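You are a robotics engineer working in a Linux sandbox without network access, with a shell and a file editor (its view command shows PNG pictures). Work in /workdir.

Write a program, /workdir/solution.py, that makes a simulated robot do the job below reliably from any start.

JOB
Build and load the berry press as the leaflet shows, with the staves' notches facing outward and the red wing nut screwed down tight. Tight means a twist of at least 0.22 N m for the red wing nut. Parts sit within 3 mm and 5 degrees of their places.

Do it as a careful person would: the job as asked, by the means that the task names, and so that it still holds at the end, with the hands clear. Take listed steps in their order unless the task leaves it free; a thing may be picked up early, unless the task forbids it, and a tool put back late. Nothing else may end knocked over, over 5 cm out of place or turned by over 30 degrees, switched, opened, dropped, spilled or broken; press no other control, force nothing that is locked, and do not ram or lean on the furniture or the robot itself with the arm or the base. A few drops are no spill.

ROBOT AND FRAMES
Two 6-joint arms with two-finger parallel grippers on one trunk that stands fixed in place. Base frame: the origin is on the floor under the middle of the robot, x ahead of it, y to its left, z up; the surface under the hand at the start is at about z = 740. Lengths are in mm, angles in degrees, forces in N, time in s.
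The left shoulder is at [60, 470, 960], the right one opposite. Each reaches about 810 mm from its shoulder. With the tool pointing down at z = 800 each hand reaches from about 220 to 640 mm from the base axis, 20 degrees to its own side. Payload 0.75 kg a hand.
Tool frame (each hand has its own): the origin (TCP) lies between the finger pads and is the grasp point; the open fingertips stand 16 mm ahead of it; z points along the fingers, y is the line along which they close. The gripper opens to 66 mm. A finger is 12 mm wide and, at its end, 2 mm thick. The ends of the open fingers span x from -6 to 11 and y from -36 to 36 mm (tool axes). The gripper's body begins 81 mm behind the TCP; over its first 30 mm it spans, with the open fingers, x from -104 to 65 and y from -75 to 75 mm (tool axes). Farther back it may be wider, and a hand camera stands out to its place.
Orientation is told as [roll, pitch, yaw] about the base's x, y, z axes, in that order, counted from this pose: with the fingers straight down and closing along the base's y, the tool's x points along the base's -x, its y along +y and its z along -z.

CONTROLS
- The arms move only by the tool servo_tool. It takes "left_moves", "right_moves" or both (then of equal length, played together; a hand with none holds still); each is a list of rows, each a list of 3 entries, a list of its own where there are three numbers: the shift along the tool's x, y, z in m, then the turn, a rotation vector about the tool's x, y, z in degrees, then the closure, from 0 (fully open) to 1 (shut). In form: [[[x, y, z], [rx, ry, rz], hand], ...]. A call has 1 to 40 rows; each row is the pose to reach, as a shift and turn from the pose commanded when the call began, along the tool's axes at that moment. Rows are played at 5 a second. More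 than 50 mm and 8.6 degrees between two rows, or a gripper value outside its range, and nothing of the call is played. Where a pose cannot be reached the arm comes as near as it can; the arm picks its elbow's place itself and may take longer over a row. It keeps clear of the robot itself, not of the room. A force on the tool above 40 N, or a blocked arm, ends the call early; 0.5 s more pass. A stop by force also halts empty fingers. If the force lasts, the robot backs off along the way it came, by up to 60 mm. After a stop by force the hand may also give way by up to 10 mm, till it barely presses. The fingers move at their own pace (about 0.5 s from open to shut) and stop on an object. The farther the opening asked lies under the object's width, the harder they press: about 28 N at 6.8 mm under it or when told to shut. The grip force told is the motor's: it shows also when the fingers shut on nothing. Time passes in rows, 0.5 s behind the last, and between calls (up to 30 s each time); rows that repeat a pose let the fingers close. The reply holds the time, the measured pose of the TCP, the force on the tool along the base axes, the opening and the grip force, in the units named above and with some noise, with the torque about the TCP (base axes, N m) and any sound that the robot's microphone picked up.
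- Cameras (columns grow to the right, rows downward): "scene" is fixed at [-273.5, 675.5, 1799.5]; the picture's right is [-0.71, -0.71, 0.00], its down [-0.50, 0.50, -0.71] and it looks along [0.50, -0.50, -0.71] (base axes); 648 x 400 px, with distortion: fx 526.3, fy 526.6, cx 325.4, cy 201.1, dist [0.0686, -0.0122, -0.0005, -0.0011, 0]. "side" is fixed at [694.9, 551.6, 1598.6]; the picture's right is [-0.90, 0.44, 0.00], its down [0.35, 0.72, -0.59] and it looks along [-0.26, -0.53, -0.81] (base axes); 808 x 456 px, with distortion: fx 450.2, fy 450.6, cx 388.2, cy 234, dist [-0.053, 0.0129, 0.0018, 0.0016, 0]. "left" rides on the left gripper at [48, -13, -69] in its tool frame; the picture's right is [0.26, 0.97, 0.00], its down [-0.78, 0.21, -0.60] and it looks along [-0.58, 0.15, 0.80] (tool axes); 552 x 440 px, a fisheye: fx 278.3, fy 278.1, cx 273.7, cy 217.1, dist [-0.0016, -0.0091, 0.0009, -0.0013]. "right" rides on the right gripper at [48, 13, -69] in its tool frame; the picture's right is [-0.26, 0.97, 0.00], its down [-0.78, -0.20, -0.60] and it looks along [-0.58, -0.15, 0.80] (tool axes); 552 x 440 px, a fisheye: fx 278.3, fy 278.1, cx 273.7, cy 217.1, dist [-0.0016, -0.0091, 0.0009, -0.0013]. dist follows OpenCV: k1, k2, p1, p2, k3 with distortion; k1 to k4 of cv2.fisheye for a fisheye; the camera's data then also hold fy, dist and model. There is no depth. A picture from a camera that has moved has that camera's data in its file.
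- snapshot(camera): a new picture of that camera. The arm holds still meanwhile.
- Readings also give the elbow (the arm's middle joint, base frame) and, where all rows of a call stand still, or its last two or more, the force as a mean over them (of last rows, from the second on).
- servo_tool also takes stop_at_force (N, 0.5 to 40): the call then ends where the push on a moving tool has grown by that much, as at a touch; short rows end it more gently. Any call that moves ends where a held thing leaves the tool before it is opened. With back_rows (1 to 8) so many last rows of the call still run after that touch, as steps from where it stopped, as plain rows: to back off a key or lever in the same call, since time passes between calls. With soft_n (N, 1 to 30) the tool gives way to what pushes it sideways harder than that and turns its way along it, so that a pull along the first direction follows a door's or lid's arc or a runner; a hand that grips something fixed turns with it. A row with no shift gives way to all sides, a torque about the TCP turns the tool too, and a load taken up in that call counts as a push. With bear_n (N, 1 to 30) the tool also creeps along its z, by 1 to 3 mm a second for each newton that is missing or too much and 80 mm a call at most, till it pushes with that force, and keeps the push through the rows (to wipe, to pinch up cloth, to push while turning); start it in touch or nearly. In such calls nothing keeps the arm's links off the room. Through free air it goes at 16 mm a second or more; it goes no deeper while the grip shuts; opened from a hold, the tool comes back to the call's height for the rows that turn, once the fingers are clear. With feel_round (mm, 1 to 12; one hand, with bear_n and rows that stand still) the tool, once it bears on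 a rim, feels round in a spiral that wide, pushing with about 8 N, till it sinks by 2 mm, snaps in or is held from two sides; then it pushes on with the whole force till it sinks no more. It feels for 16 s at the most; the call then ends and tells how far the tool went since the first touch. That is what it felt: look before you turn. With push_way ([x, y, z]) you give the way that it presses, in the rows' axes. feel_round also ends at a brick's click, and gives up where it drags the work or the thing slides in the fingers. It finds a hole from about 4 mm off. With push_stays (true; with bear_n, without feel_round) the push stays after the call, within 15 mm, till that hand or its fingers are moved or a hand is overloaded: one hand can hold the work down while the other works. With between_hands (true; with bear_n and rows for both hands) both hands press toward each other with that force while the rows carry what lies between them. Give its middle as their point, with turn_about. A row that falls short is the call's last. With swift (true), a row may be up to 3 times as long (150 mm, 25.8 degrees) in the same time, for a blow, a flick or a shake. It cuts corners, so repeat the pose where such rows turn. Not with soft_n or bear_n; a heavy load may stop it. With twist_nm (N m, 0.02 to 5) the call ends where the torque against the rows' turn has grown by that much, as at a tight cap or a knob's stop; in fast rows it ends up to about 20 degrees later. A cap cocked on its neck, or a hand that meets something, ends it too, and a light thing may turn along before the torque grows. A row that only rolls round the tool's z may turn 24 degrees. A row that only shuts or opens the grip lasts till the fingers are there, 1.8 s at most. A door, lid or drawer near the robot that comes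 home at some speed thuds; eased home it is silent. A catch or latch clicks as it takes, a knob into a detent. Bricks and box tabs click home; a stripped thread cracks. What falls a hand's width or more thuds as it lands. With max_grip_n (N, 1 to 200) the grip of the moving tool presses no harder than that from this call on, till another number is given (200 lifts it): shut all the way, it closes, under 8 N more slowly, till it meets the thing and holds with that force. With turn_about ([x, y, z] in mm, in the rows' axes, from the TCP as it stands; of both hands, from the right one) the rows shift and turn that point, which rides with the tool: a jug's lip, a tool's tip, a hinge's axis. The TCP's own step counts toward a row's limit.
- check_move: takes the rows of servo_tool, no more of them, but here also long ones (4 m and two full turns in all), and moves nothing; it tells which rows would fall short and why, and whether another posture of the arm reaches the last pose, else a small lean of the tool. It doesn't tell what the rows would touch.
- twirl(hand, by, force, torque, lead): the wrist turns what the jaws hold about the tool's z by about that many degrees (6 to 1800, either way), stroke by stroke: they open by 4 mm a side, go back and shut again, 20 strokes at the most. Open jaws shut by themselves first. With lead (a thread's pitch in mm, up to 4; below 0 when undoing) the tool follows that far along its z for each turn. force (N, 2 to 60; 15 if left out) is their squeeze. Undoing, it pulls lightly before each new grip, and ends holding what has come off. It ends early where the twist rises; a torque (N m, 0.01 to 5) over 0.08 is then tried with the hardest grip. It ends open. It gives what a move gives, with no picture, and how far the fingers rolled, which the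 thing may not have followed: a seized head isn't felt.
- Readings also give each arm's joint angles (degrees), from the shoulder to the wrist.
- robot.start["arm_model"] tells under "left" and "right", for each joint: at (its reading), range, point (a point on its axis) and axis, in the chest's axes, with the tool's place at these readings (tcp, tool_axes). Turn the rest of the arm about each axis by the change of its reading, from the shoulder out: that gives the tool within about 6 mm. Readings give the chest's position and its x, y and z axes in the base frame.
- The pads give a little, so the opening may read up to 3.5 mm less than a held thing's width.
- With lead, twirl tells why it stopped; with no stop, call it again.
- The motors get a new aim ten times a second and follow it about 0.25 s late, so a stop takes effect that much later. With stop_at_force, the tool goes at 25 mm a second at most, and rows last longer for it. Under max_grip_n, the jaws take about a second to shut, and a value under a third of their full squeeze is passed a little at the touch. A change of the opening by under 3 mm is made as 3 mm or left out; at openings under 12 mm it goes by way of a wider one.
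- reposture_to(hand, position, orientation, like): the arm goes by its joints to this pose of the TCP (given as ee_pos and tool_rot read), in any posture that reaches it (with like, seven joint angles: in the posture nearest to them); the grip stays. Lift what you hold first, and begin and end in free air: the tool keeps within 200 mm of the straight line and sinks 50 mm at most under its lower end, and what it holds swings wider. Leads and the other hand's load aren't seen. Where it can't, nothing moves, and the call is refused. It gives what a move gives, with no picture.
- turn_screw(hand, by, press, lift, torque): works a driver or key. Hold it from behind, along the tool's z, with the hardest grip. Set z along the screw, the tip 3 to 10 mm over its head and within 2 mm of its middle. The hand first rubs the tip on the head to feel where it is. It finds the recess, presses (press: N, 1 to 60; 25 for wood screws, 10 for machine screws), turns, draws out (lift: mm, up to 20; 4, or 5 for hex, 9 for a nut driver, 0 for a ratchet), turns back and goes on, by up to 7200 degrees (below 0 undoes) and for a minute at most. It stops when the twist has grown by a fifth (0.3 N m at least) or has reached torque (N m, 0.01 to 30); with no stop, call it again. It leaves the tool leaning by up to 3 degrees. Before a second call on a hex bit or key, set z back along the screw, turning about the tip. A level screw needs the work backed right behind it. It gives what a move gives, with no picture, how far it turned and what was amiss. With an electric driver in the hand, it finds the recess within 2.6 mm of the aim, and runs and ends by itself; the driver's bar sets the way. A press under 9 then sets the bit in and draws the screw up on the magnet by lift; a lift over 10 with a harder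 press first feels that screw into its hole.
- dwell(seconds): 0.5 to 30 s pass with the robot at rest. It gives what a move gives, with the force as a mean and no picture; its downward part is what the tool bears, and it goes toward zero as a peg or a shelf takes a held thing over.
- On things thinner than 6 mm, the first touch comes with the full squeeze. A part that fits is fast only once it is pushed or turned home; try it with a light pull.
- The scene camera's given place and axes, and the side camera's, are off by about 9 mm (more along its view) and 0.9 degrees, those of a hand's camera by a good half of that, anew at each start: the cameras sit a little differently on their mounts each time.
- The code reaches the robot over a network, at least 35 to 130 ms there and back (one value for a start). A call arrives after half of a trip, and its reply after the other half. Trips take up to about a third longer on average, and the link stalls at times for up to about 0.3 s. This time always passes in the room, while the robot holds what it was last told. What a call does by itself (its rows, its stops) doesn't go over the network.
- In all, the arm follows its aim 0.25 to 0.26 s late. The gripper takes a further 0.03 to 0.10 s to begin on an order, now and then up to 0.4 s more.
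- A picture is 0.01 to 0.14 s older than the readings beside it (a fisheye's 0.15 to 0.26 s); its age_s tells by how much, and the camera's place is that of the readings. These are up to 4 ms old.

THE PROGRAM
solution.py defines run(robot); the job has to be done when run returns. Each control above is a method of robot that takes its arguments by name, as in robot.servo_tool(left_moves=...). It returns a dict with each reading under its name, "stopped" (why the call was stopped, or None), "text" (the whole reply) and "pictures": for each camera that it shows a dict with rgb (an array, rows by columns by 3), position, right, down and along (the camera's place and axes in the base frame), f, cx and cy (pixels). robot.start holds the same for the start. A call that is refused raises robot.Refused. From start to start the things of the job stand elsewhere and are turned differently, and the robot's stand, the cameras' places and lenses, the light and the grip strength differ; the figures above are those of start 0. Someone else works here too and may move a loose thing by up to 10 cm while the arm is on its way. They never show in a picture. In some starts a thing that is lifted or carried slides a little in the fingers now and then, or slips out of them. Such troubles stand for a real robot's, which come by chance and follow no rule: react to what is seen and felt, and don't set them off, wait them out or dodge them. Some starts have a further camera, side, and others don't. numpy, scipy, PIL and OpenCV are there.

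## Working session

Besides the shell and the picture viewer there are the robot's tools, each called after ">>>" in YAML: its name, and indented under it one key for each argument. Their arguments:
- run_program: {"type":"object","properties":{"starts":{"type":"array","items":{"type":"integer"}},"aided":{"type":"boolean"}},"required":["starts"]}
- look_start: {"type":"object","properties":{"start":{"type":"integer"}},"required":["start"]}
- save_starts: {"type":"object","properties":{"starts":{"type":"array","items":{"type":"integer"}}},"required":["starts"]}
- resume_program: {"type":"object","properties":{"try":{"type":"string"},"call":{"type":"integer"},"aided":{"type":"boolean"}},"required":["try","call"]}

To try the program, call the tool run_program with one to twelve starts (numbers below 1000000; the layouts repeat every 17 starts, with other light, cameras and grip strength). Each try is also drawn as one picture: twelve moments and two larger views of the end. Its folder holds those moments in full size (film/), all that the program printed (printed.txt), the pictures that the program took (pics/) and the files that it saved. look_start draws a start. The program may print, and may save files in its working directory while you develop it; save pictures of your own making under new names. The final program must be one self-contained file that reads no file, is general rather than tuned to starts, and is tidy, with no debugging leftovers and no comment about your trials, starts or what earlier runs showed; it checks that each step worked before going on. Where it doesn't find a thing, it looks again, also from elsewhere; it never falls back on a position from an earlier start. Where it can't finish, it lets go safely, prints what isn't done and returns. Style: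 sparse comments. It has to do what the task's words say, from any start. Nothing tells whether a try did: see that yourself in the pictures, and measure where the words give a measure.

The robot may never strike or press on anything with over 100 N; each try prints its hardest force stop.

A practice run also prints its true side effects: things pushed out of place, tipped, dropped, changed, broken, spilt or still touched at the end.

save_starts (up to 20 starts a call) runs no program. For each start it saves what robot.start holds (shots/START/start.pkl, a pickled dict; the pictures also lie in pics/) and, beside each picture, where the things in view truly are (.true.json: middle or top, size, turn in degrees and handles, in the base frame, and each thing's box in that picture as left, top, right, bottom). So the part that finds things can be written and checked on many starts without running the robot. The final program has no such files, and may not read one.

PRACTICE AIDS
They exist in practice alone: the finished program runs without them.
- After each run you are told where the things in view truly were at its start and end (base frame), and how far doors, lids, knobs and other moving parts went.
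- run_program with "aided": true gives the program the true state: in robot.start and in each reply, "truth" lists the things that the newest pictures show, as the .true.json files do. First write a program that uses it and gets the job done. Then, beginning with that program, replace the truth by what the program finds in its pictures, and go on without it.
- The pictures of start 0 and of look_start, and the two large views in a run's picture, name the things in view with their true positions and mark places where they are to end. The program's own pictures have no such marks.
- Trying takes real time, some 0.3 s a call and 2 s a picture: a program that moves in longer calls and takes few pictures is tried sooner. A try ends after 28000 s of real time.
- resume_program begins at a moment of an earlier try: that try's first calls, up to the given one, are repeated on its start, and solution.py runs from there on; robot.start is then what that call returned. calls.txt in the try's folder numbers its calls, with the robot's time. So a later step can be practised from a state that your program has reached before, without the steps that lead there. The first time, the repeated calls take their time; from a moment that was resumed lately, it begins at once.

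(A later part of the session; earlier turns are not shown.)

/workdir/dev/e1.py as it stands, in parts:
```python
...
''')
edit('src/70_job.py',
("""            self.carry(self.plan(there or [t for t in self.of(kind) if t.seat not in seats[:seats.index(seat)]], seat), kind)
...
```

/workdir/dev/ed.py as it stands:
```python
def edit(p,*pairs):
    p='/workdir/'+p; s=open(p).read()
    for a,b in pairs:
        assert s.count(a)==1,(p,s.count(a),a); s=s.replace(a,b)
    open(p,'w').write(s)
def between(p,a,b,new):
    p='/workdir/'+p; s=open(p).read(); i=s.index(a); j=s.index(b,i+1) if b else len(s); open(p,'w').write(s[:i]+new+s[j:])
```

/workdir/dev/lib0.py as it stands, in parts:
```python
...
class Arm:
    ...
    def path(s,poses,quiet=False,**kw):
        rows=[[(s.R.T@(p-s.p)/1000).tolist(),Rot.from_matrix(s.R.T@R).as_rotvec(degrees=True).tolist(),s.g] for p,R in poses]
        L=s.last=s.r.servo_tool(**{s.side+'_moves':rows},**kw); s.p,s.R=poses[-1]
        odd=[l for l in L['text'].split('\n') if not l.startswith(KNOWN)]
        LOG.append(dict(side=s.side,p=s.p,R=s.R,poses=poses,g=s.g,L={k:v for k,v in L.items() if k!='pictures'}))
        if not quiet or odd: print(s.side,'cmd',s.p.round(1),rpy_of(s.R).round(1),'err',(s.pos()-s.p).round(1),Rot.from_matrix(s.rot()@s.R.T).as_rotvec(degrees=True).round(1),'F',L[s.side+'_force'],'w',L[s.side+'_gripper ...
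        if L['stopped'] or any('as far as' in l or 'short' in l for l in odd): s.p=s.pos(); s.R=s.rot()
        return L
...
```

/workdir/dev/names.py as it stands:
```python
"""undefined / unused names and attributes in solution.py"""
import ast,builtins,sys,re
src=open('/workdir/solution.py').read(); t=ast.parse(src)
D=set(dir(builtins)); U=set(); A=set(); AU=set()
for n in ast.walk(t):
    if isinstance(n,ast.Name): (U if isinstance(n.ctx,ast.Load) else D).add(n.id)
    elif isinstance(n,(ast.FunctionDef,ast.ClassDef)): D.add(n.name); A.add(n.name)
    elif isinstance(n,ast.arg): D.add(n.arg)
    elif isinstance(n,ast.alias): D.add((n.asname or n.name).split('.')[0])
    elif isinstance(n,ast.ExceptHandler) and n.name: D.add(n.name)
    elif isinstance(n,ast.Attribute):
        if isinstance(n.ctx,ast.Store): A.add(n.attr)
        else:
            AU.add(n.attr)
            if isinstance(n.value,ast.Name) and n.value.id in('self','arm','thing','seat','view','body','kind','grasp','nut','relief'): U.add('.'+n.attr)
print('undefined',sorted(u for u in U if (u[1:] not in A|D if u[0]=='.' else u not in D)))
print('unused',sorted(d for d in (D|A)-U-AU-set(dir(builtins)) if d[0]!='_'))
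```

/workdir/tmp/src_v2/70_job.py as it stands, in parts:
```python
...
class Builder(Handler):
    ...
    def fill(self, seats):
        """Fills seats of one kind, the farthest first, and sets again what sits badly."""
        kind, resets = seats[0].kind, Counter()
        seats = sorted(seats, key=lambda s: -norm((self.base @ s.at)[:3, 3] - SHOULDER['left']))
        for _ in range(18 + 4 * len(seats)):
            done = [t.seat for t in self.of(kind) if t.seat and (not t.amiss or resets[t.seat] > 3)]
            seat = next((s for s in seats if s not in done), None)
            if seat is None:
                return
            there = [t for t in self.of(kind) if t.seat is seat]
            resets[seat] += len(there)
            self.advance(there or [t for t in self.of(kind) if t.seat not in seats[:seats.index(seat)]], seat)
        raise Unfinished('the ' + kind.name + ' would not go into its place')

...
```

```bash
cd /workdir; sed -n 245,262p src/55_planner.py; sed -n 1,62p src/60_hands.py; cat dev/fp3.py; awk '{printf "%s", substr($4,1,2)=="se"?".":(substr($4,1,2)=="sn"?"p":(substr($4,1,2)=="re"?"R":"?"))} NR%100==0{print ""}' runs/045_start260/calls.txt
```

```text
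        ways = least({key: cost + key[1].cost for key, (cost, _) in picks.items()}, 10)
        track = np.linspace(self.base[:3, 3], self.base[:3, 3] + shift, 10)
        home = SHOULDER[nearer(thing.T[:3, 3])]

        def order(p):
            close = np.linalg.norm(track - p, axis=1).min() < 145 + kind.radius
            return norm(p - thing.T[:3, 3]) + 3 * max(0, abs(norm((p - home)[:2]) - 430) - 110) + 1e4 * close
        for T in self.spots(kind, relief, order):
            for side, grasp in ways:
                cost, goal = station(side, kind, T, grasp, relief, LIFT)
                if cost < 3.5:
                    return Move(thing, self.arms[side], grasp, picks[side, grasp][1], goal)
        return None

    def rim_grasp(self, side, shift):
        """A tool pose on the base's rim from which an arm can draw it that way."""
        poses = [pose(*self.base[:3, 3], heading(shift)) @ Grasp((94.2, 0, 59.5), yaw, 0, 5).T for yaw in (90, 270)]
        return next((T for T in poses if reachable(side, T) and reachable(side, shifted(T, 1.3 * shift))), None)


# ---------------------------------------------------------------- handling

GENTLE = (7, 3)
NUDGE = 3.0  # the lift with which a seated part is set right
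RECOIL = 1.3  # a hoop that droops from one lug comes back toward the hand as it settles
SLACK = {BAG: 6, HOOP: 4}  # the fingers may open no wider between these and the staves


class Snagged(Exception):
    """The held part can't go on into its seat as it is."""


class Handler(Planner):
    rack_known = False

    def roomy(self, arm, T):
        return self.relief().room(apply(T, hand_cloud(arm.side, OPEN))) >= 7.5

    def landmarks(self, wanted):
        """The seated parts and the doubt about each; they help to place the camera where they hide the base."""
        return {t: (0.7, 0.7, 0.5, 0.7, 0.7, 1) for t in self.things if t.seat and wanted}

    def pick(self, thing, arm, grasp, T, rise):
        """Looks at a part from just behind the grasp and takes it; False if it isn't as expected."""
        kind, twist = thing.kind, inv(thing.T) @ T
        hover = T @ grasp.entry @ pose(z=-BACK)
        opening = OPEN if abs(wrap(yaw_of(twist), kind.period)) > 1 else grasp.opening
        wide = OPEN if self.roomy(arm, hover) else opening
        if abs(arm.width - wide) > 4:
            arm.open(wide)
        self.travel(arm, hover)
        if not self.sight(arm, thing) or max(gap(T, thing.T @ twist)) > 12:
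            thing.failures[arm.side, grasp] += 0.5
            return False
        if thing.amiss and not thing.seat.play and not thing.seat.rejects(inv(self.base) @ thing.T):
            log('fine after all', kind.name, thing.seat.error(inv(self.base) @ thing.T), true_error(self, thing))  #D
            thing.amiss = False
            return False
        goal = thing.T @ twist @ grasp.entry
        near = goal @ pose(z=-28)
        arm.closure = 1 - opening / OPEN
        arm.follow(arm.line(goal @ pose(z=-38)) + arm.line(near, goal @ pose(z=-38)))
        arm.settle(near, within=1.2)
        arm.move(goal, GENTLE)
        arm.settle(goal, within=1.8)
        arm.close(200)
        log('gripped', arm.width, grasp.width, arm.reply[arm.side + '_grasp_force'], change(goal, arm.tool))  #D
        if kind is STAVE and grasp.width < 12 < arm.width < 15:
            arm.open(17)
            arm.move(shifted(arm.tool, 5 * EZ), GENTLE)
            arm.close(200)
            log('gripped again', arm.width, change(goal, arm.tool))  #D
        if not -4.5 < arm.width - grasp.width < 3.5:
            thing.failures[arm.side, grasp] += 1
            self.release(arm, opening)
            return False
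        off = offset(inv(arm.tool) @ thing.T @ twist @ grasp.T) * [1, 0, 1, 0, 1, 0]
        arm.held, arm.grasp, arm.grip, arm.girth = thing, grasp, motion(off) @ inv(grasp.T), arm.width
        thing.seat, thing.amiss, thing.jammed = None, False, False
        arm.move(shifted(arm.tool, rise * EZ), GENTLE, rest=0)
"""fp3.py RUN cols size call0 call1 [every]: montage of a final run's pictures"""
import sys,glob,re
from PIL import Image, ImageDraw
d=glob.glob('/workdir/runs/'+sys.argv[1]+'*')[0]; cols,size,c0,c1=map(int,sys.argv[2:6]); ev=int(sys.argv[6]) if len(sys.argv)>6 else 1
L=[l.split() for l in open(d+'/calls.txt')]; snaps=[l for l in L if l[-1]=='snapshot']
P=[p for p in sorted(glob.glob(d+'/pics/*.png'),key=lambda f:int(re.findall(r'(\d+)_\w+\.png',f)[0])) if not p.split('/')[-1].startswith('000')][-len(snaps):]
ims=[]
for l,p in [(l,p) for l,p in zip(snaps,P) if c0<=int(l[0])<=c1][::ev]:
    im=Image.open(p).convert('RGB').crop((86,0,466,380)).resize((size,size)); ImageDraw.Draw(im).text((4,4),f'{l[0]} {l[1]}s '+p.split('/')[-1][:-4],fill='cyan'); ims.append(im)
M=Image.new('RGB',(size*cols,size*-(-len(ims)//cols)))
for i,im in enumerate(ims): M.paste(im,(size*(i%cols),size*(i//cols)))
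M.save('/workdir/tmp/a.png'); print(len(ims))
R.R..p.p.p.p.p.p..p.p.p.p.p.p.R.p.p.R.p.p.R.p.......p.p..p.....p..p.p.p.p.p.R.p.....R....R.p.p.p.p.p
.p.p.p.R.p.p.p.p.R.p.p.p.p.p.p.p.p.p..p.p.p.p.p.R.p.p.p.p.p.R.p.p.p.p.p.p.R.p.......R....p.p.p.p.p.p
.p.p.p.........p..p.p.p.p.p.p.p.p.R.p.R.p.p.p.p.p.p.p.p.p...........R.p.p.p.p.p..R.p.p.p.p.p.p.p.p.R
.p.R.p.p.p.p.R.p.R.p.p.p.p.p.p.p.p.p.p.p..p..p.p.p.p.p.p.p.p.p.p.p.p.R.p.p.p.p..p..R.p.p.p.p.p.p.p.p
.R.p.R.p.p.p.p.p.p.p.p.p.p.p.p.p............p..p.p.p.p.p.p.p.p.p.p.p.p.R.p.p.p.p..p...............R.
..p.R.p.p.p.p.p.p.p.p.R.p.p.p.p.p.R.p.p.p.p.p.R.p.p.p.p.p.R.p.p.p.p.p..p......R....p.p.p.p.p.p.p.p.p
........R....p.p.p.p.p.p.p.p.p.......pR.p..........p.......p.........p.p.p......p..p.p.p.p.p.p......
..p.p.....p..p.p.p.p.p.
```

```bash
cd /workdir; cat src/50_bench.py
```

```text
# ---------------------------------------------------------------- the bench

class Seat:
    """A place on the press: its pose on the base and the depth to which it holds a part.

    The part comes from `aside` to the `mouth` and goes down by `stages`; into a `narrow` one it creeps.
    It slides home by itself from the height `fall`, and is in when it seems no higher than `proud`.
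    Where the seat doesn't guide it, `play` is how far off it may end.
    """

    def __init__(self, kind, at, depth, stages, aside=(0, 0), mouth=(0, 0),
                 narrow=False, fall=0.0, proud=4.0, play=None):
        self.kind, self.at, self.depth, self.stages = kind, at, depth, stages
        self.aside, self.mouth, self.narrow = pose(*aside), pose(*mouth), narrow
        self.fall, self.proud, self.play = fall, proud, play

    def error(self, T):
        """How far a part at this pose on the base is from its place, along and about the seat's axes."""
        T = inv(self.at) @ T
        spin = wrap(yaw_of(T), self.kind.period) * (self.kind not in (PLATE, NUT))
        return np.r_[apply(T, self.kind.middle) - self.kind.middle, lean_of(T), spin]

    def rejects(self, T):
        d = self.error(T)
        turned, astray = abs(d[4]) > 3.3 and self.kind is not STAVE, self.play and norm(d[:2]) > self.play
        return bool(d[2] > self.proud or d[3] > 12 or turned or astray)


LOAD, THREAD = FLOOR + 62, 195.0
SEATS = {
    BAG: [Seat(BAG, pose(yaw=a) @ pose(y=30.2, z=FLOOR), 17.5, [7.5], (0, 12), play=1.8) for a in (0, 180)],
    STAVE: [Seat(STAVE, pose(yaw=a) @ pose(y=62.7, z=FLOOR), 17.5, [7.5], (0, 8), proud=8) for a in range(0, 360, 36)],
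    HOOP: [Seat(HOOP, pose(z=FLOOR + 77), 18.5, [], fall=11, play=1.9)],
    BOARD: [Seat(BOARD, pose(yaw=a) @ pose(y=27.5, z=LOAD), 33, [29, 24, 18], (0, 12), (0, -1.6), narrow=True, play=2.0)
            for a in (0, 180)],
    BLOCK: [Seat(BLOCK, pose(yaw=a) @ pose(x=24, z=LOAD + 13.7), 27, [17, 6], (10, 0), (2, 0), play=1.7)
            for a in (0, 180)],
    PLATE: [Seat(PLATE, pose(z=LOAD + 49.7), SPINDLE_TOP - LOAD - 49.7, [49, 43, 30], narrow=True)],
    NUT: [Seat(NUT, pose(z=THREAD), SPINDLE_TOP - THREAD, [11], narrow=True, fall=3)],
}
SWEEPS = (  # outlooks: angle inward and distance from the shoulder, and the hand's tilt
    [(-5, 250, -5), (25, 250, -5), (55, 270, -5), (55, 470, 8), (25, 470, 8), (-5, 470, 8)],
    [(-20, 380, 0), (10, 360, 0), (40, 360, 0), (70, 400, 0), (40, 520, 15), (10, 520, 15),
     (10, 210, -15), (40, 210, -15)],
)
ARM_DOUBT, TUMBLED = (4, 4, 3, 0.6, 0.6, 0.6), (6, 6, 6, 3, 3, 8)
PLAY = {BAG: (2, 1, 2.5, 1.5, 0.5, 5), HOOP: (2.5, 0.7, 2.5, 4, 5, 2.5)}
DANGLE = 25.0  # how much lower a part may hang that has slid in the fingers


class Unfinished(Exception):
    pass


class Bench:
    """What is known of the table, and the ways to look at it and to move over it."""

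    def __init__(self, robot):
        self.arms = {side: Arm(robot, side) for side in SHOULDER}
        self.base = self.front = self.busy = None
        self.things, self.missing, self.fixtures, self.walls = [], [], [], np.zeros((0, 3))

    def of(self, kind):
        return [thing for thing in self.things if thing.kind is kind]

    def holder(self):
        return next((arm for arm in self.arms.values() if arm.held), None)

    def at_press(self, thing):
        return norm((apply(thing.T, thing.kind.middle) - self.base[:3, 3])[:2]) < 140

    def relief(self, *without):
        press = apply(self.base, np.vstack([BASE.skin(1.5), SPINDLE.skin(1.5), SPOUT.skin(1.5)]))
        loose = [thing.points() for thing in self.things + self.fixtures if thing not in without]
        return Relief(np.vstack([press, self.walls + 330 * EZ] + loose))

    @staticmethod
    def outlook(side, angle, radius, tilt, z=1030):
        angle *= -np.sign(SHOULDER[side][1])
        return pose(*(SHOULDER[side] + polar(angle, radius))[:2], z, angle) @ turn(EY * -tilt) @ DOWN

    def cloud(self, arm):
        """Points of the hand and its load in the tool's frame, and the lowest of them."""
        if arm.held:
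            load = apply(arm.grip, arm.held.kind.shape.skin(4)) + DANGLE * arm.dangling * EZ
            return np.vstack([hand_cloud(arm.side, round(arm.width)), load]), arm.grip[:3, 3]
        return hand_cloud(arm.side, round(arm.width)), np.array([4.0, 0, 16])

    def travel(self, arm, goal):
        if self.busy not in (None, arm):
            self.park(self.busy)
        self.busy = arm
        if not arm.synced:
            arm.sync()
        path = route(arm.side, arm.tool, goal, *self.cloud(arm), self.relief(arm.held), 780 if arm.held else 825)
        arm.sag = SAG
        arm.follow(path + np.linspace(0, arm.offset - arm.bias, len(path)), CARRY if arm.held else FAST)
        arm.offset = arm.bias
        log('arrived', change(goal, arm.tool))  #D

    def park(self, arm):
        self.busy = None
        goal = self.outlook(arm.side, -10, 260, 0, 1060)
        if self.base is None:
            arm.follow([joints(arm.side, goal)], FAST, 0)
        else:
            self.travel(arm, goal)
        self.busy, arm.synced = None, False  # a stop of the other arm resets this one's command too

    def sweep(self, arm, goals):
        shots = []
        for goal in goals:
            if self.base is None:
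                arm.follow([joints(arm.side, goal)], FAST)
            else:
                self.travel(arm, goal)
            shots.append((arm.picture(), arm.q))
        self.park(arm)
        return shots

    def closeups(self, side):
        """Tool poses from which an arm sees the base from as near as it can."""
        for aslant in (-25, 25):
            yaw = heading(self.base[:3, 3] - SHOULDER[side]) + aslant
            reach = (self.base[:3, 3] - polar(yaw, 110) - SHOULDER[side]) * [1, 1, 0]
            p = SHOULDER[side] + unit(reach) * min(norm(reach), 590)
            yield lean_to_reach(side, pose(*p[:2], 985, yaw) @ DOWN, np.zeros(3))

    def tune_arms(self, shots):
        base, offsets = calibrate([arm.view(*shot) for arm in shots for shot in shots[arm]])
        if base is not None:
            self.base = base
            for arm in shots:
                arm.offset = arm.bias = offsets[arm.side]
            log('base', offset(base), offsets)  #D

    def survey(self):
        """Looks the table over, tunes cameras and arms on the base, and notes where the parts are."""
        for arm in self.arms.values():
            arm.sync()
            self.park(arm)
        shots = {arm: [] for arm in self.arms.values()}
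        for places in SWEEPS:
            for arm in shots:
                shots[arm] += self.sweep(arm, [self.outlook(arm.side, *place) for place in places])
                arm.tune_camera(shots[arm])
            self.tune_arms(shots)
            if self.base is None:
                continue
            for arm in shots:
                shots[arm] += self.sweep(arm, self.closeups(arm.side))
            self.tune_arms(shots)
            views = [arm.view(*shot) for arm in shots for shot in shots[arm]]
            self.front, self.walls, self.things, self.fixtures = table_front(views), walls(views), [], []
            log('front', self.front)  #D
            if min([self.gather(views, kind) for kind in (HOOP, STAVE, BAG, NUT, PLATE, BLOCK, BOARD)]) > 0.3:
                break
        if self.base is None:
            raise Unfinished('the press base was not found')
        for kind, seats in SEATS.items():
            while len(self.of(kind)) < len(seats):
                self.find(Thing(kind, self.base))

    def overlooks(self, p):
        """Arms and tool poses from which a point of the table and its surroundings can be seen."""
        side = nearer(p)
        reach, inward = (p - SHOULDER[side])[:2], -np.sign(SHOULDER[side][1])
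        for aslant, short in ((0, 70), (14, 130), (-14, 130), (0, 0)):
            radius = np.clip(norm(reach) - short, 210, 470)
            tilt = np.clip((norm(reach) - short - radius) / 6, -15, 20)
            T = self.outlook(side, np.clip(inward * heading(reach) + aslant, -30, 70), radius, tilt)
            yield self.arms[side], T @ pose(yaw=2.2 * inward * aslant)

    def lose(self, thing):
        """Gives up a part's place. A stave is looked for later, when those in the rack no longer hide it."""
        log('LOST', thing.kind.name, thing.T[:3, 3])  #D
        self.things.remove(thing)
        hidden = any(norm((thing.T - t.T)[:2, 3]) < 130 for t in self.of(STAVE) if not t.seat and not t.tumbled)
        if thing.kind is STAVE and hidden and not self.at_press(thing):
            self.missing.append(thing)
        else:
            self.find(thing)

    def witness(self, arm, goal, colour):
        self.travel(arm, goal)
        if arm.width < OPEN - 4:
            arm.open()
        press = apply(self.base, np.vstack([BASE.skin(1.5), SPINDLE.skin(1.5)]))
        known = [t.points() for t in self.things + self.fixtures if t.kind is not HEAP]
        return Witness(arm.view(), colour, [press] + known)

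    def places(self, p, reach):
        """A grid of points round a place, at several heights over what stands there."""
        x, y = np.clip(p[0] + span(reach, 6), self.front - 30, 690), np.clip(p[1] + span(reach, 6), -700, 700)
        P, relief = np.stack(np.meshgrid(np.unique(x), np.unique(y), 0.0), -1), self.relief()
        ground = np.maximum(relief.levels[0][relief.cells(P.reshape(-1, 3))], TABLE).reshape(*P.shape[:3], 1)
        return P + (ground + np.array([[6], [18], [35], [60]])) * EZ

    def find(self, thing):
        """Looks for a part: first near the place where it was, then all over the table."""
        kind, p, witnesses, tried = thing.kind, thing.T[:3, 3], [], []
        near = list(self.overlooks(p))
        tours = [(near[:1], 0), (near[1:3], 170), (near[3:], 250)]
        tours += [([(arm, self.outlook(side, *place)) for place in sweep], 1200)
                  for sweep in SWEEPS for side, arm in self.arms.items()]
        shaken, thing.shaken, thing.seat, thing.amiss = thing.shaken, True, None, False
        for tour, reach in tours:
            with self.avoiding(p):
                witnesses += [self.witness(arm, goal, kind.shape.colour) for arm, goal in tour]
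            for witness in witnesses[-len(tour):]:
                witness.view.own += [Body(t.kind.parts, t.T, seen=0) for t in self.of(kind)]
            bodies = [body for witness in witnesses[-len(tour):] for body in spot(witness.view, kind)]
            bodies = sorted((b for b in bodies if b.merit > 0.2 and self.vacant(b)), key=lambda b: -b.merit)
            log('search', *[(round(float(b.merit), 2), offset(b.T)[[0, 1, 2, 5]]) for b in bodies[:3]])  #D
            if bodies and bodies[0].merit > 0.3 and not shaken:
                thing.T = bodies[0].T
                return self.things.append(thing)
            if not reach:
                continue
            hints = [b.T[:3, 3] for b in bodies[:1]] + list(leads(witnesses, self.places(p, reach), kind.radius))
            for hint in islice((h for h in hints if all(norm((h - old)[:2]) > 40 for old in tried)), 3):
                tried.append(hint)
                if self.study(thing, hint, [b.T for b in bodies]):
                    return self.things.append(thing)
        raise Unfinished('the ' + kind.name + ' was not found again')

    @contextmanager
    def avoiding(self, p):
        """Keeps the hands off a place where something may stand."""
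        self.fixtures.append(Thing(HEAP, pose(p[0], p[1], TABLE)))
        try:
            yield
        finally:
            self.fixtures.pop()

    def vantages(self, p):
        """An arm and tool poses from which it sees a point from near by and from several sides."""
        side, relief, goals = nearer(p), self.relief(), []
        points = [np.array([-60, 0, height]) for height in (110, 150, 190)]
        for aslant in (-90, -45, 0, 45, 90):
            frame = pose(*p, heading(p - SHOULDER[side]) + aslant)
            ways = [lean_to_reach(side, frame @ pose(*point) @ DOWN, point) for point in points]
            goals += [T for T in ways if rate(side, T, OPEN, relief, 0) < np.inf
                      and relief.room(apply(T, hand_cloud(side, OPEN))) > 7][:1]
        return self.arms[side], goals

    def study(self, thing, p, hunches):
        """Looks at a place from several sides for a part in any attitude; False if it isn't there."""
        kind = thing.kind
        places, middle = self.places(p, max(42, kind.radius)).reshape(-1, 3), pose(*kind.middle)
        with self.avoiding(p):
            arm, goals = self.vantages(np.r_[p[:2], np.median(places[:, 2]) - 5])
            witnesses = [self.witness(arm, goal, ON_TABLE.get(kind.shape.colour, kind.shape.colour)) for goal in goals]
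        if not witnesses:
            return False
        search, fits = Search(kind, witnesses, self.relief()), []
        hunches = [T @ middle for T in hunches if norm((T[:3, 3] - p)[:2]) < 50]
        for T in search.variants(search.best(places)) + hunches[:2]:
            probe, scores = Thing(kind, T @ inv(middle)), []
            for witness in witnesses:
                body = self.look(arm, {probe: TUMBLED}, False, 12, copy(witness.view))[1][probe]
                scores.append((body.score, body.count))
                probe.T = body.T if body.score > 0.4 and body.count > 25 else probe.T
            scores, counts = np.transpose(scores)
            colour = search.score((probe.T @ middle)[None])[1][0]
            fits.append((np.average(scores, weights=counts), colour, counts.sum(), probe.T))
            log('  fit', *fits[-1][:3], T[:3, 3], T[2, :3], scores)  #D
        edges, colour, count, T = max(fits, key=lambda f: f[0] + 0.5 * f[1] + 0.04 * f[3][2, 2])
        log('study', kind.name, p, len(goals), edges, colour, count, apply(T, kind.middle), 'lean %.0f' % lean_of(T), true_pose(kind, T))  #D
        if edges < 0.4 or colour < max(0.025, 0.52 - edges) or count < 80 or apply(T, kind.middle)[0] > 700:
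            return False
        thing.T = kind.settled(T)
        return True

    def check_base(self, arm):
        view, bodies = self.look(arm, press=True, reach=20)
        if view.score > 0.5:
            arm.adopt(view)
        return view.score > 0.5

    def place_base(self, arm):
        """Measures where the base has been shifted to, and takes along what is seated on it; False if it isn't seen."""
        pic, steady, fits = arm.picture(), (1, 1, 3, 0.5, 0.5, 0.3), []
        found = sight_base(arm.view(pic), steady, yaw_of(self.base))
        load = [(t.kind.shape, inv(self.base) @ t.T) for t in self.things if t.seat]
        for spin in span(18, 9):
            start = (found[1] if found else self.base) @ pose(yaw=spin)
            view, body = arm.view(pic), Body(PRESS + load, start, (8, 8, 0, 0, 0, 3))
            fit(view, [body], steady, 24)
            fits.append((view, body))
        view, body = max(fits, key=lambda f: f[1].score)
        log('place base %.2f' % body.score, bool(found), change(self.base, body.T))  #D
        show(view, {'press': body})  #D
        if body.score < (0.42 if load else 0.63):
            return False
        for thing in self.things:
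            thing.T = body.T @ inv(self.base) @ thing.T if thing.seat else thing.T
        self.base = body.T
        arm.adopt(view)
        return True

    def find_base(self):
        for arm, goal in self.overlooks(self.base[:3, 3]):
            self.travel(arm, goal)
            if self.place_base(arm):
                return
        raise Unfinished('the press base was not found again')

    def vacant(self, body):
        """Whether a body that was seen can be a further part, going by the ones that are known."""
        kind, eye = body.kind, body.view.camera[:3, 3]
        p = apply(body.T, kind.middle)
        if any(np.linalg.norm((t.points() - p)[:, :2], axis=1).min() < 8 for t in self.things):
            return False
        known = [(t.kind.shape, t.T, 1) for t in self.things]
        explained = covered(eye, eye + 3 * (apply(body.T @ kind.parts[0][1], kind.shape.skin(6)) - eye), known).mean()
        return explained < 0.5 and norm((p - self.base[:3, 3])[:2]) > 80 and p[0] > self.front - 50

    def gather(self, views, kind):
        """Adds the missing parts of a kind that the views show; returns the least merit among them."""
        merits = [1.0]
        for group, fixture, shifts in ((STAVE_ROWS, RACK, span(88, 44)), (BAG_PAIR, TRAY, [0])):
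            best = group.shape is kind.shape and not self.of(kind) and spot_group(views, group, shifts)
            if best and best.merit > 0.2:
                facing = best.T @ pose(yaw=180 * (best.T[0, 1] > 0))
                self.things += [Thing(kind, facing @ at) for _, at in group.parts]
                self.fixtures.append(Thing(fixture, best.T))
                merits.append(best.merit)
                log('group', group.name, offset(best.T), best.merit)  #D
        if len(self.of(kind)) < len(SEATS[kind]):
            for body in sorted((body for view in views for body in spot(view, kind)), key=lambda b: -b.merit):
                if len(self.of(kind)) < len(SEATS[kind]) and body.merit > 0.2 and self.vacant(body):
                    self.things.append(Thing(kind, body.T))
                    merits.append(body.merit)
                    log('found', kind.name, offset(body.T), body.merit)  #D
        return min(merits) * (len(self.of(kind)) == len(SEATS[kind]))

    @staticmethod
    def feel_grip(arm, view):
        """Measures how the part sits in the fingers: much as before, unless the picture speaks against that."""
        play = np.array(PLAY.get(arm.held.kind, (2.5, 0.7, 2.5, 1.5, 5, 2.5)))
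        droop, twist = (span(2 * s, 2) if s > 3 else [0] for s in play[3::2])
        pitch = span(12, 1.5) if play[4] > 3 else [0]
        kept, slid = (Body(arm.held.kind.parts, arm.grip, share * play, held=True, pivot=arm.grasp.pads)
                      for share in (0.25, 1))
        swing(view, slid, [span(6, 2), [0], span(6, 2), droop, pitch, twist])
        fit(view, [slid], reach=6)
        fit(view, [kept], reach=3)
        best = slid if slid.score > max(kept.score + 0.03, 0.32) else kept
        log('grip %.2f %.2f' % (kept.score, slid.score), best.d)  #D
        arm.grip = best.T

    def look(self, arm, doubts=None, press=False, reach=14, view=None):
        """Fits the press and the doubted things to a picture, and the held part to a new one; gives view and bodies."""
        fresh, view, doubts = not view, view or arm.view(), doubts or {}
        shades = ON_PRESS if press or arm.held else ON_TABLE
        view.masks.update({colour: view.mask(shade) for colour, shade in shades.items()})
        if arm.held and fresh:
            self.feel_grip(arm, view)
        bodies = {'press': Body(PRESS, self.base, seen=press)}
        for thing in dict.fromkeys([*self.things, *doubts]):
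            if thing is arm.held:
                bodies[thing] = Body(thing.kind.parts, arm.grip, held=True)
            elif norm(thing.T[:3, 3] - view.camera[:3, 3]) < 330 or thing in doubts:
                middle = pose(*apply(thing.T, thing.kind.middle), yaw_of(thing.T))
                sigma = doubts.get(thing, 0)
                bodies[thing] = Body(thing.kind.parts, thing.T, sigma, pivot=middle, seen=thing in doubts)
        fit(view, list(bodies.values()), ARM_DOUBT, reach)
        show(view, bodies)  #D
        return view, bodies

    def register(self, arm, doubts=None, reach=16):
        """Measures where the hand is over the press, searching round the expected place; False if it isn't there."""
        views = [self.look(arm, doubts, True, reach)[0]]
        for shift in sorted(product(span(24, 12), span(24, 12), [0]), key=norm):
            if views[-1].score > 0.43:
                break
            view = arm.view(views[0].pic)
            view.tool = shifted(view.tool, shift)
            views.append(self.look(arm, doubts, True, 16, view)[0])
        views[0].score += 0.1
        view = max(views, key=lambda view: view.score)
        log('aim %.2f' % (view.score - 0.1 * (view is views[0])), 'TRIES %d' % len(views) if len(views) > 1 else '', change(arm.tool, view.tool))  #D
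        if view.score > 0.33:
            arm.adopt(view)
        return view.score > 0.33
```

```bash
cd /workdir; python3 dev/fp3.py 045_start260 8 190 76 330 3; cat build.py
```

```text
31
"""build.py [final | RUN CALL] [extra.py]"""
import sys,glob,re
src=''.join(open(f).read() for f in sorted(glob.glob('/workdir/src/*.py'))); a=sys.argv[1:]
if a[:1]==['final']:
    src=''.join(l for l in src.splitlines(True) if not l.rstrip().endswith('#D'))
else:
    if a and a[-1].endswith('.py'): src+='\n'+open(a.pop()).read()
    h=open('/workdir/dev/harness.py').read()
    if a: h=h.replace('RESUME = None','RESUME = %r'%('%s/ck/%s.pkl'%(glob.glob('/workdir/runs/%s*'%a[0])[0],a[1])))
    src+=h
compile(src,'solution.py','exec'); open('/workdir/solution.py','w').write(src); print(src.count('\n'),'lines')
```

View /workdir/tmp/a.png

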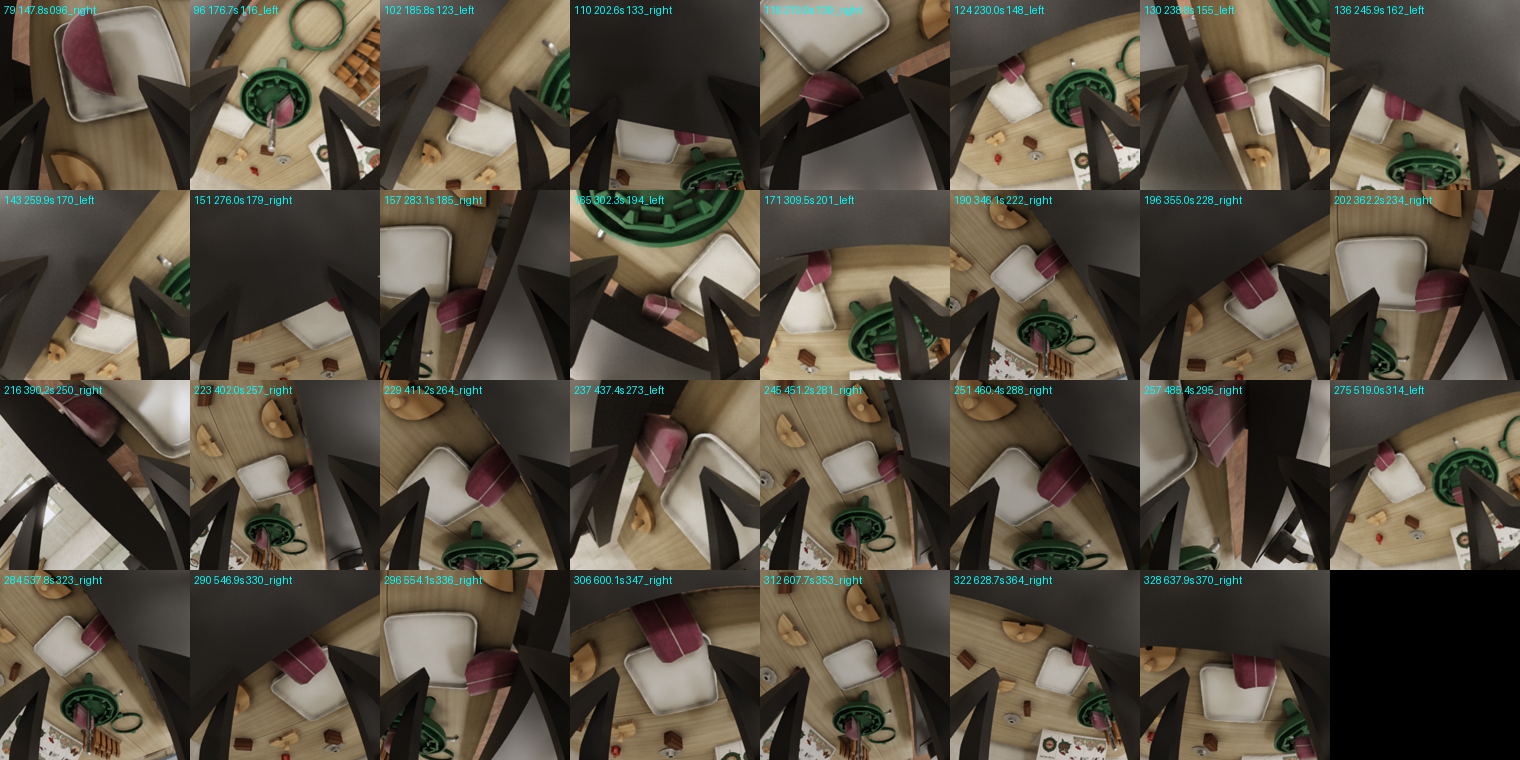

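```bash
cd /workdir; python3 - <<'E'
import sys; sys.path.insert(0,'dev')
from ed import *
edit('src/70_job.py',("for _ in range(18 + 4 * len(seats)):","for _ in range(50 + 5 * len(seats)):"))
E
python3 build.py final; python3 dev/names.py; diff solution.py tmp/final_v2.py; cp solution.py tmp/final_v3.py
```

```text
2580 lines
undefined []
unused ['run']
2458c2458
<         for _ in range(50 + 5 * len(seats)):
---
>         for _ in range(18 + 4 * len(seats)):
```

>>> run_program:
  starts: [260]

```text
start 260: the program ran to its end; ended at 1513 s after 933 calls; force stops 0; side effects: none; picture: runs/046_start260/film.png
truly, at the start (base frame, mm): press base middle [369.0, 162.0, 848.0], turned -94.0 degrees; oak stave middle [454.0, 512.0, 795.0], turned -86.0 degrees; oak stave middle [457.0, 468.0, 795.0], turned -86.0 degrees; oak stave middle [460.0, 424.0, 795.0], turned -86.0 degrees; oak stave middle [463.0, 380.0, 795.0], turned -86.0 degrees; oak stave middle [467.0, 336.0, 795.0], turned -86.0 degrees; oak stave middle [514.0, 516.0, 795.0], turned -86.0 degrees; oak stave middle [517.0, 472.0, 795.0], turned -86.0 degrees; oak stave middle [520.0, 429.0, 795.0], turned -86.0 degrees; oak stave middle [523.0, 385.0, 795.0], turned -86.0 degrees; oak stave middle [527.0, 341.0, 795.0], turned -86.0 degrees; green hoop middle [336.0, 388.0, 748.0], turned 88.0 degrees; pulp bag middle [349.0, -34.0, 775.0], turned -85.0 degrees; half board middle [244.0, -195.0, 760.0], turned -78.0 degrees; press block middle [508.0, -83.0, 758.0], turned 112.0 degrees; pulp bag middle [279.0, -39.0, 775.0], turned 95.0 degrees
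truly, at the end (base frame, mm): press base middle [369.0, 162.0, 848.0], turned -94.0 degrees; oak stave middle [439.0, 157.0, 837.0], turned 86.0 degrees; oak stave middle [361.0, 222.0, 837.0], turned -166.0 degrees; oak stave middle [314.0, 165.0, 837.0], turned -94.0 degrees; oak stave middle [354.0, 103.0, 837.0], turned -22.0 degrees; oak stave middle [425.0, 121.0, 837.0], turned 50.0 degrees; oak stave middle [430.0, 194.0, 837.0], turned 123.0 degrees; oak stave middle [401.0, 219.0, 837.0], turned 158.0 degrees; oak stave middle [329.0, 201.0, 837.0], turned -130.0 degrees; oak stave middle [324.0, 128.0, 837.0], turned -58.0 degrees; oak stave middle [392.0, 100.0, 837.0], turned 14.0 degrees; green hoop middle [376.0, 160.0, 875.0], turned 86.0 degrees; pulp bag middle [407.0, 159.0, 821.0], turned -94.0 degrees; half board middle [351.0, 164.0, 872.0], turned 86.0 degrees; press block middle [379.0, 184.0, 884.0], turned 85.0 degrees; pulp bag middle [347.0, 163.0, 821.0], turned 86.0 degrees
The press is built and screwed down.
```

```bash
cd /workdir; awk '{printf "%s", substr($4,1,2)=="se"?".":(substr($4,1,2)=="sn"?"p":(substr($4,1,2)=="re"?"R":"?"))} NR%100==0{print ""}' runs/046_start260/calls.txt; echo; cat dev/judge.py; echo "260|369 162 -94|439 157 361 222 314 165 354 103 425 121 430 194 401 219 329 201 324 128 392 100|376 160 875 86|407 159 821 -94|351 164 872 86|379 184 884 85|347 163 821 86" > tmp/j46.txt; python3 dev/judge.py < tmp/j46.txt; for s in 254 255 256 257 258 259 261 262 263; do echo $s $(wc -l < runs/045_start$s/calls.txt) $(grep -c reposture runs/045_start$s/calls.txt); done
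```

```text
R.R..p.p.p.p.p.p..p.p.p.p.p.p.R.p.p.R.p.p.R.p.......p..p...p.....p..p.p.p.p.p.R.p......p.....p..p...
.....p.R.p.p.p.p.p.p......p......p.....p..p.....p...p.....p..p.......p.....p.....p..p......p...p....
..p..p.........p....p.....p..p......p...p.....p..p.......p.....p..p.....p..p........p..p.p.....p...p
.....p.....p....p.....p..p.....p..p......p..p.....p..p.....p.p..........p......p.p.p.p.p.p.R.p......
p..........R.p.....p.....p.......p.p.p...p.....p.p.p.p.p.p.R.p......p........R.p......p..p.....p..p.
.p......p..p.....p.p.p.p.p.p..p.p.p.p.p.R.p.......p.....p..p.........p.......p....p......p.R.p.p.p.p
.p.R.p.........R....R.p.p.p.R.p.p.p.p.p.p......p.......R.p.......p...p...p.........p.p.p.p.p.p.R.p..
......p.......R.p.........p..p............p.R.p........p.........R..p.....p...p............p...p....
.......p..........p.........p........p........p........p............p........p.........p..........p.
.........p......R....p......R....
"""judge.py < lines 'start | base x y yaw | 10 staves x y | hoop x y z yaw | bag | board | block | bag'"""
import sys, numpy as np
def w(a,p): return (a+p/2)%p-p/2
for l in sys.stdin:
    if not l.strip(): continue
    n,*F=l.split('|'); F=[np.array(f.split(),float) for f in F]; b,S=F[0],F[1].reshape(-1,2); c=S.mean(0)
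    Y=c-b[:2]; yaw=b[2]+np.mean([w(np.degrees(np.arctan2(*(s-c)[::-1]))-90-b[2],36) for s in S]); a=np.radians(yaw); R=np.array([[np.cos(a),np.sin(a)],[-np.sin(a),np.cos(a)]])
    r=np.linalg.norm(S-c,axis=1); out='%s r %.1f-%.1f'%(n,r.min(),r.max()); worst=0
    for name,f,(x,y) in zip('hoop bag board block bag'.split(),F[2:],[(0,0),(0,29.5),(0,27.5),(24,0),(0,29.5)]):
        p=R@(f[:2]-c); d=min(np.hypot(p[0]-s*x,p[1]-s*y) for s in(1,-1)); worst=max(worst,d); out+=' | %s %.1f z%d %.0f°'%(name,d,f[2],w(f[3]-yaw,180))
    print(out,' worst %.1f'%worst)
260 r 62.2-63.0 | hoop 1.3 z875 -0° | bag 0.7 z821 -0° | board 1.9 z872 -0° | block 1.1 z884 -1° | bag 0.5 z821 -0°  worst 1.9
254 914 20
255 905 21
256 1058 21
257 952 19
258 837 23
259 983 19
261 952 21
262 841 19
263 973 19
```

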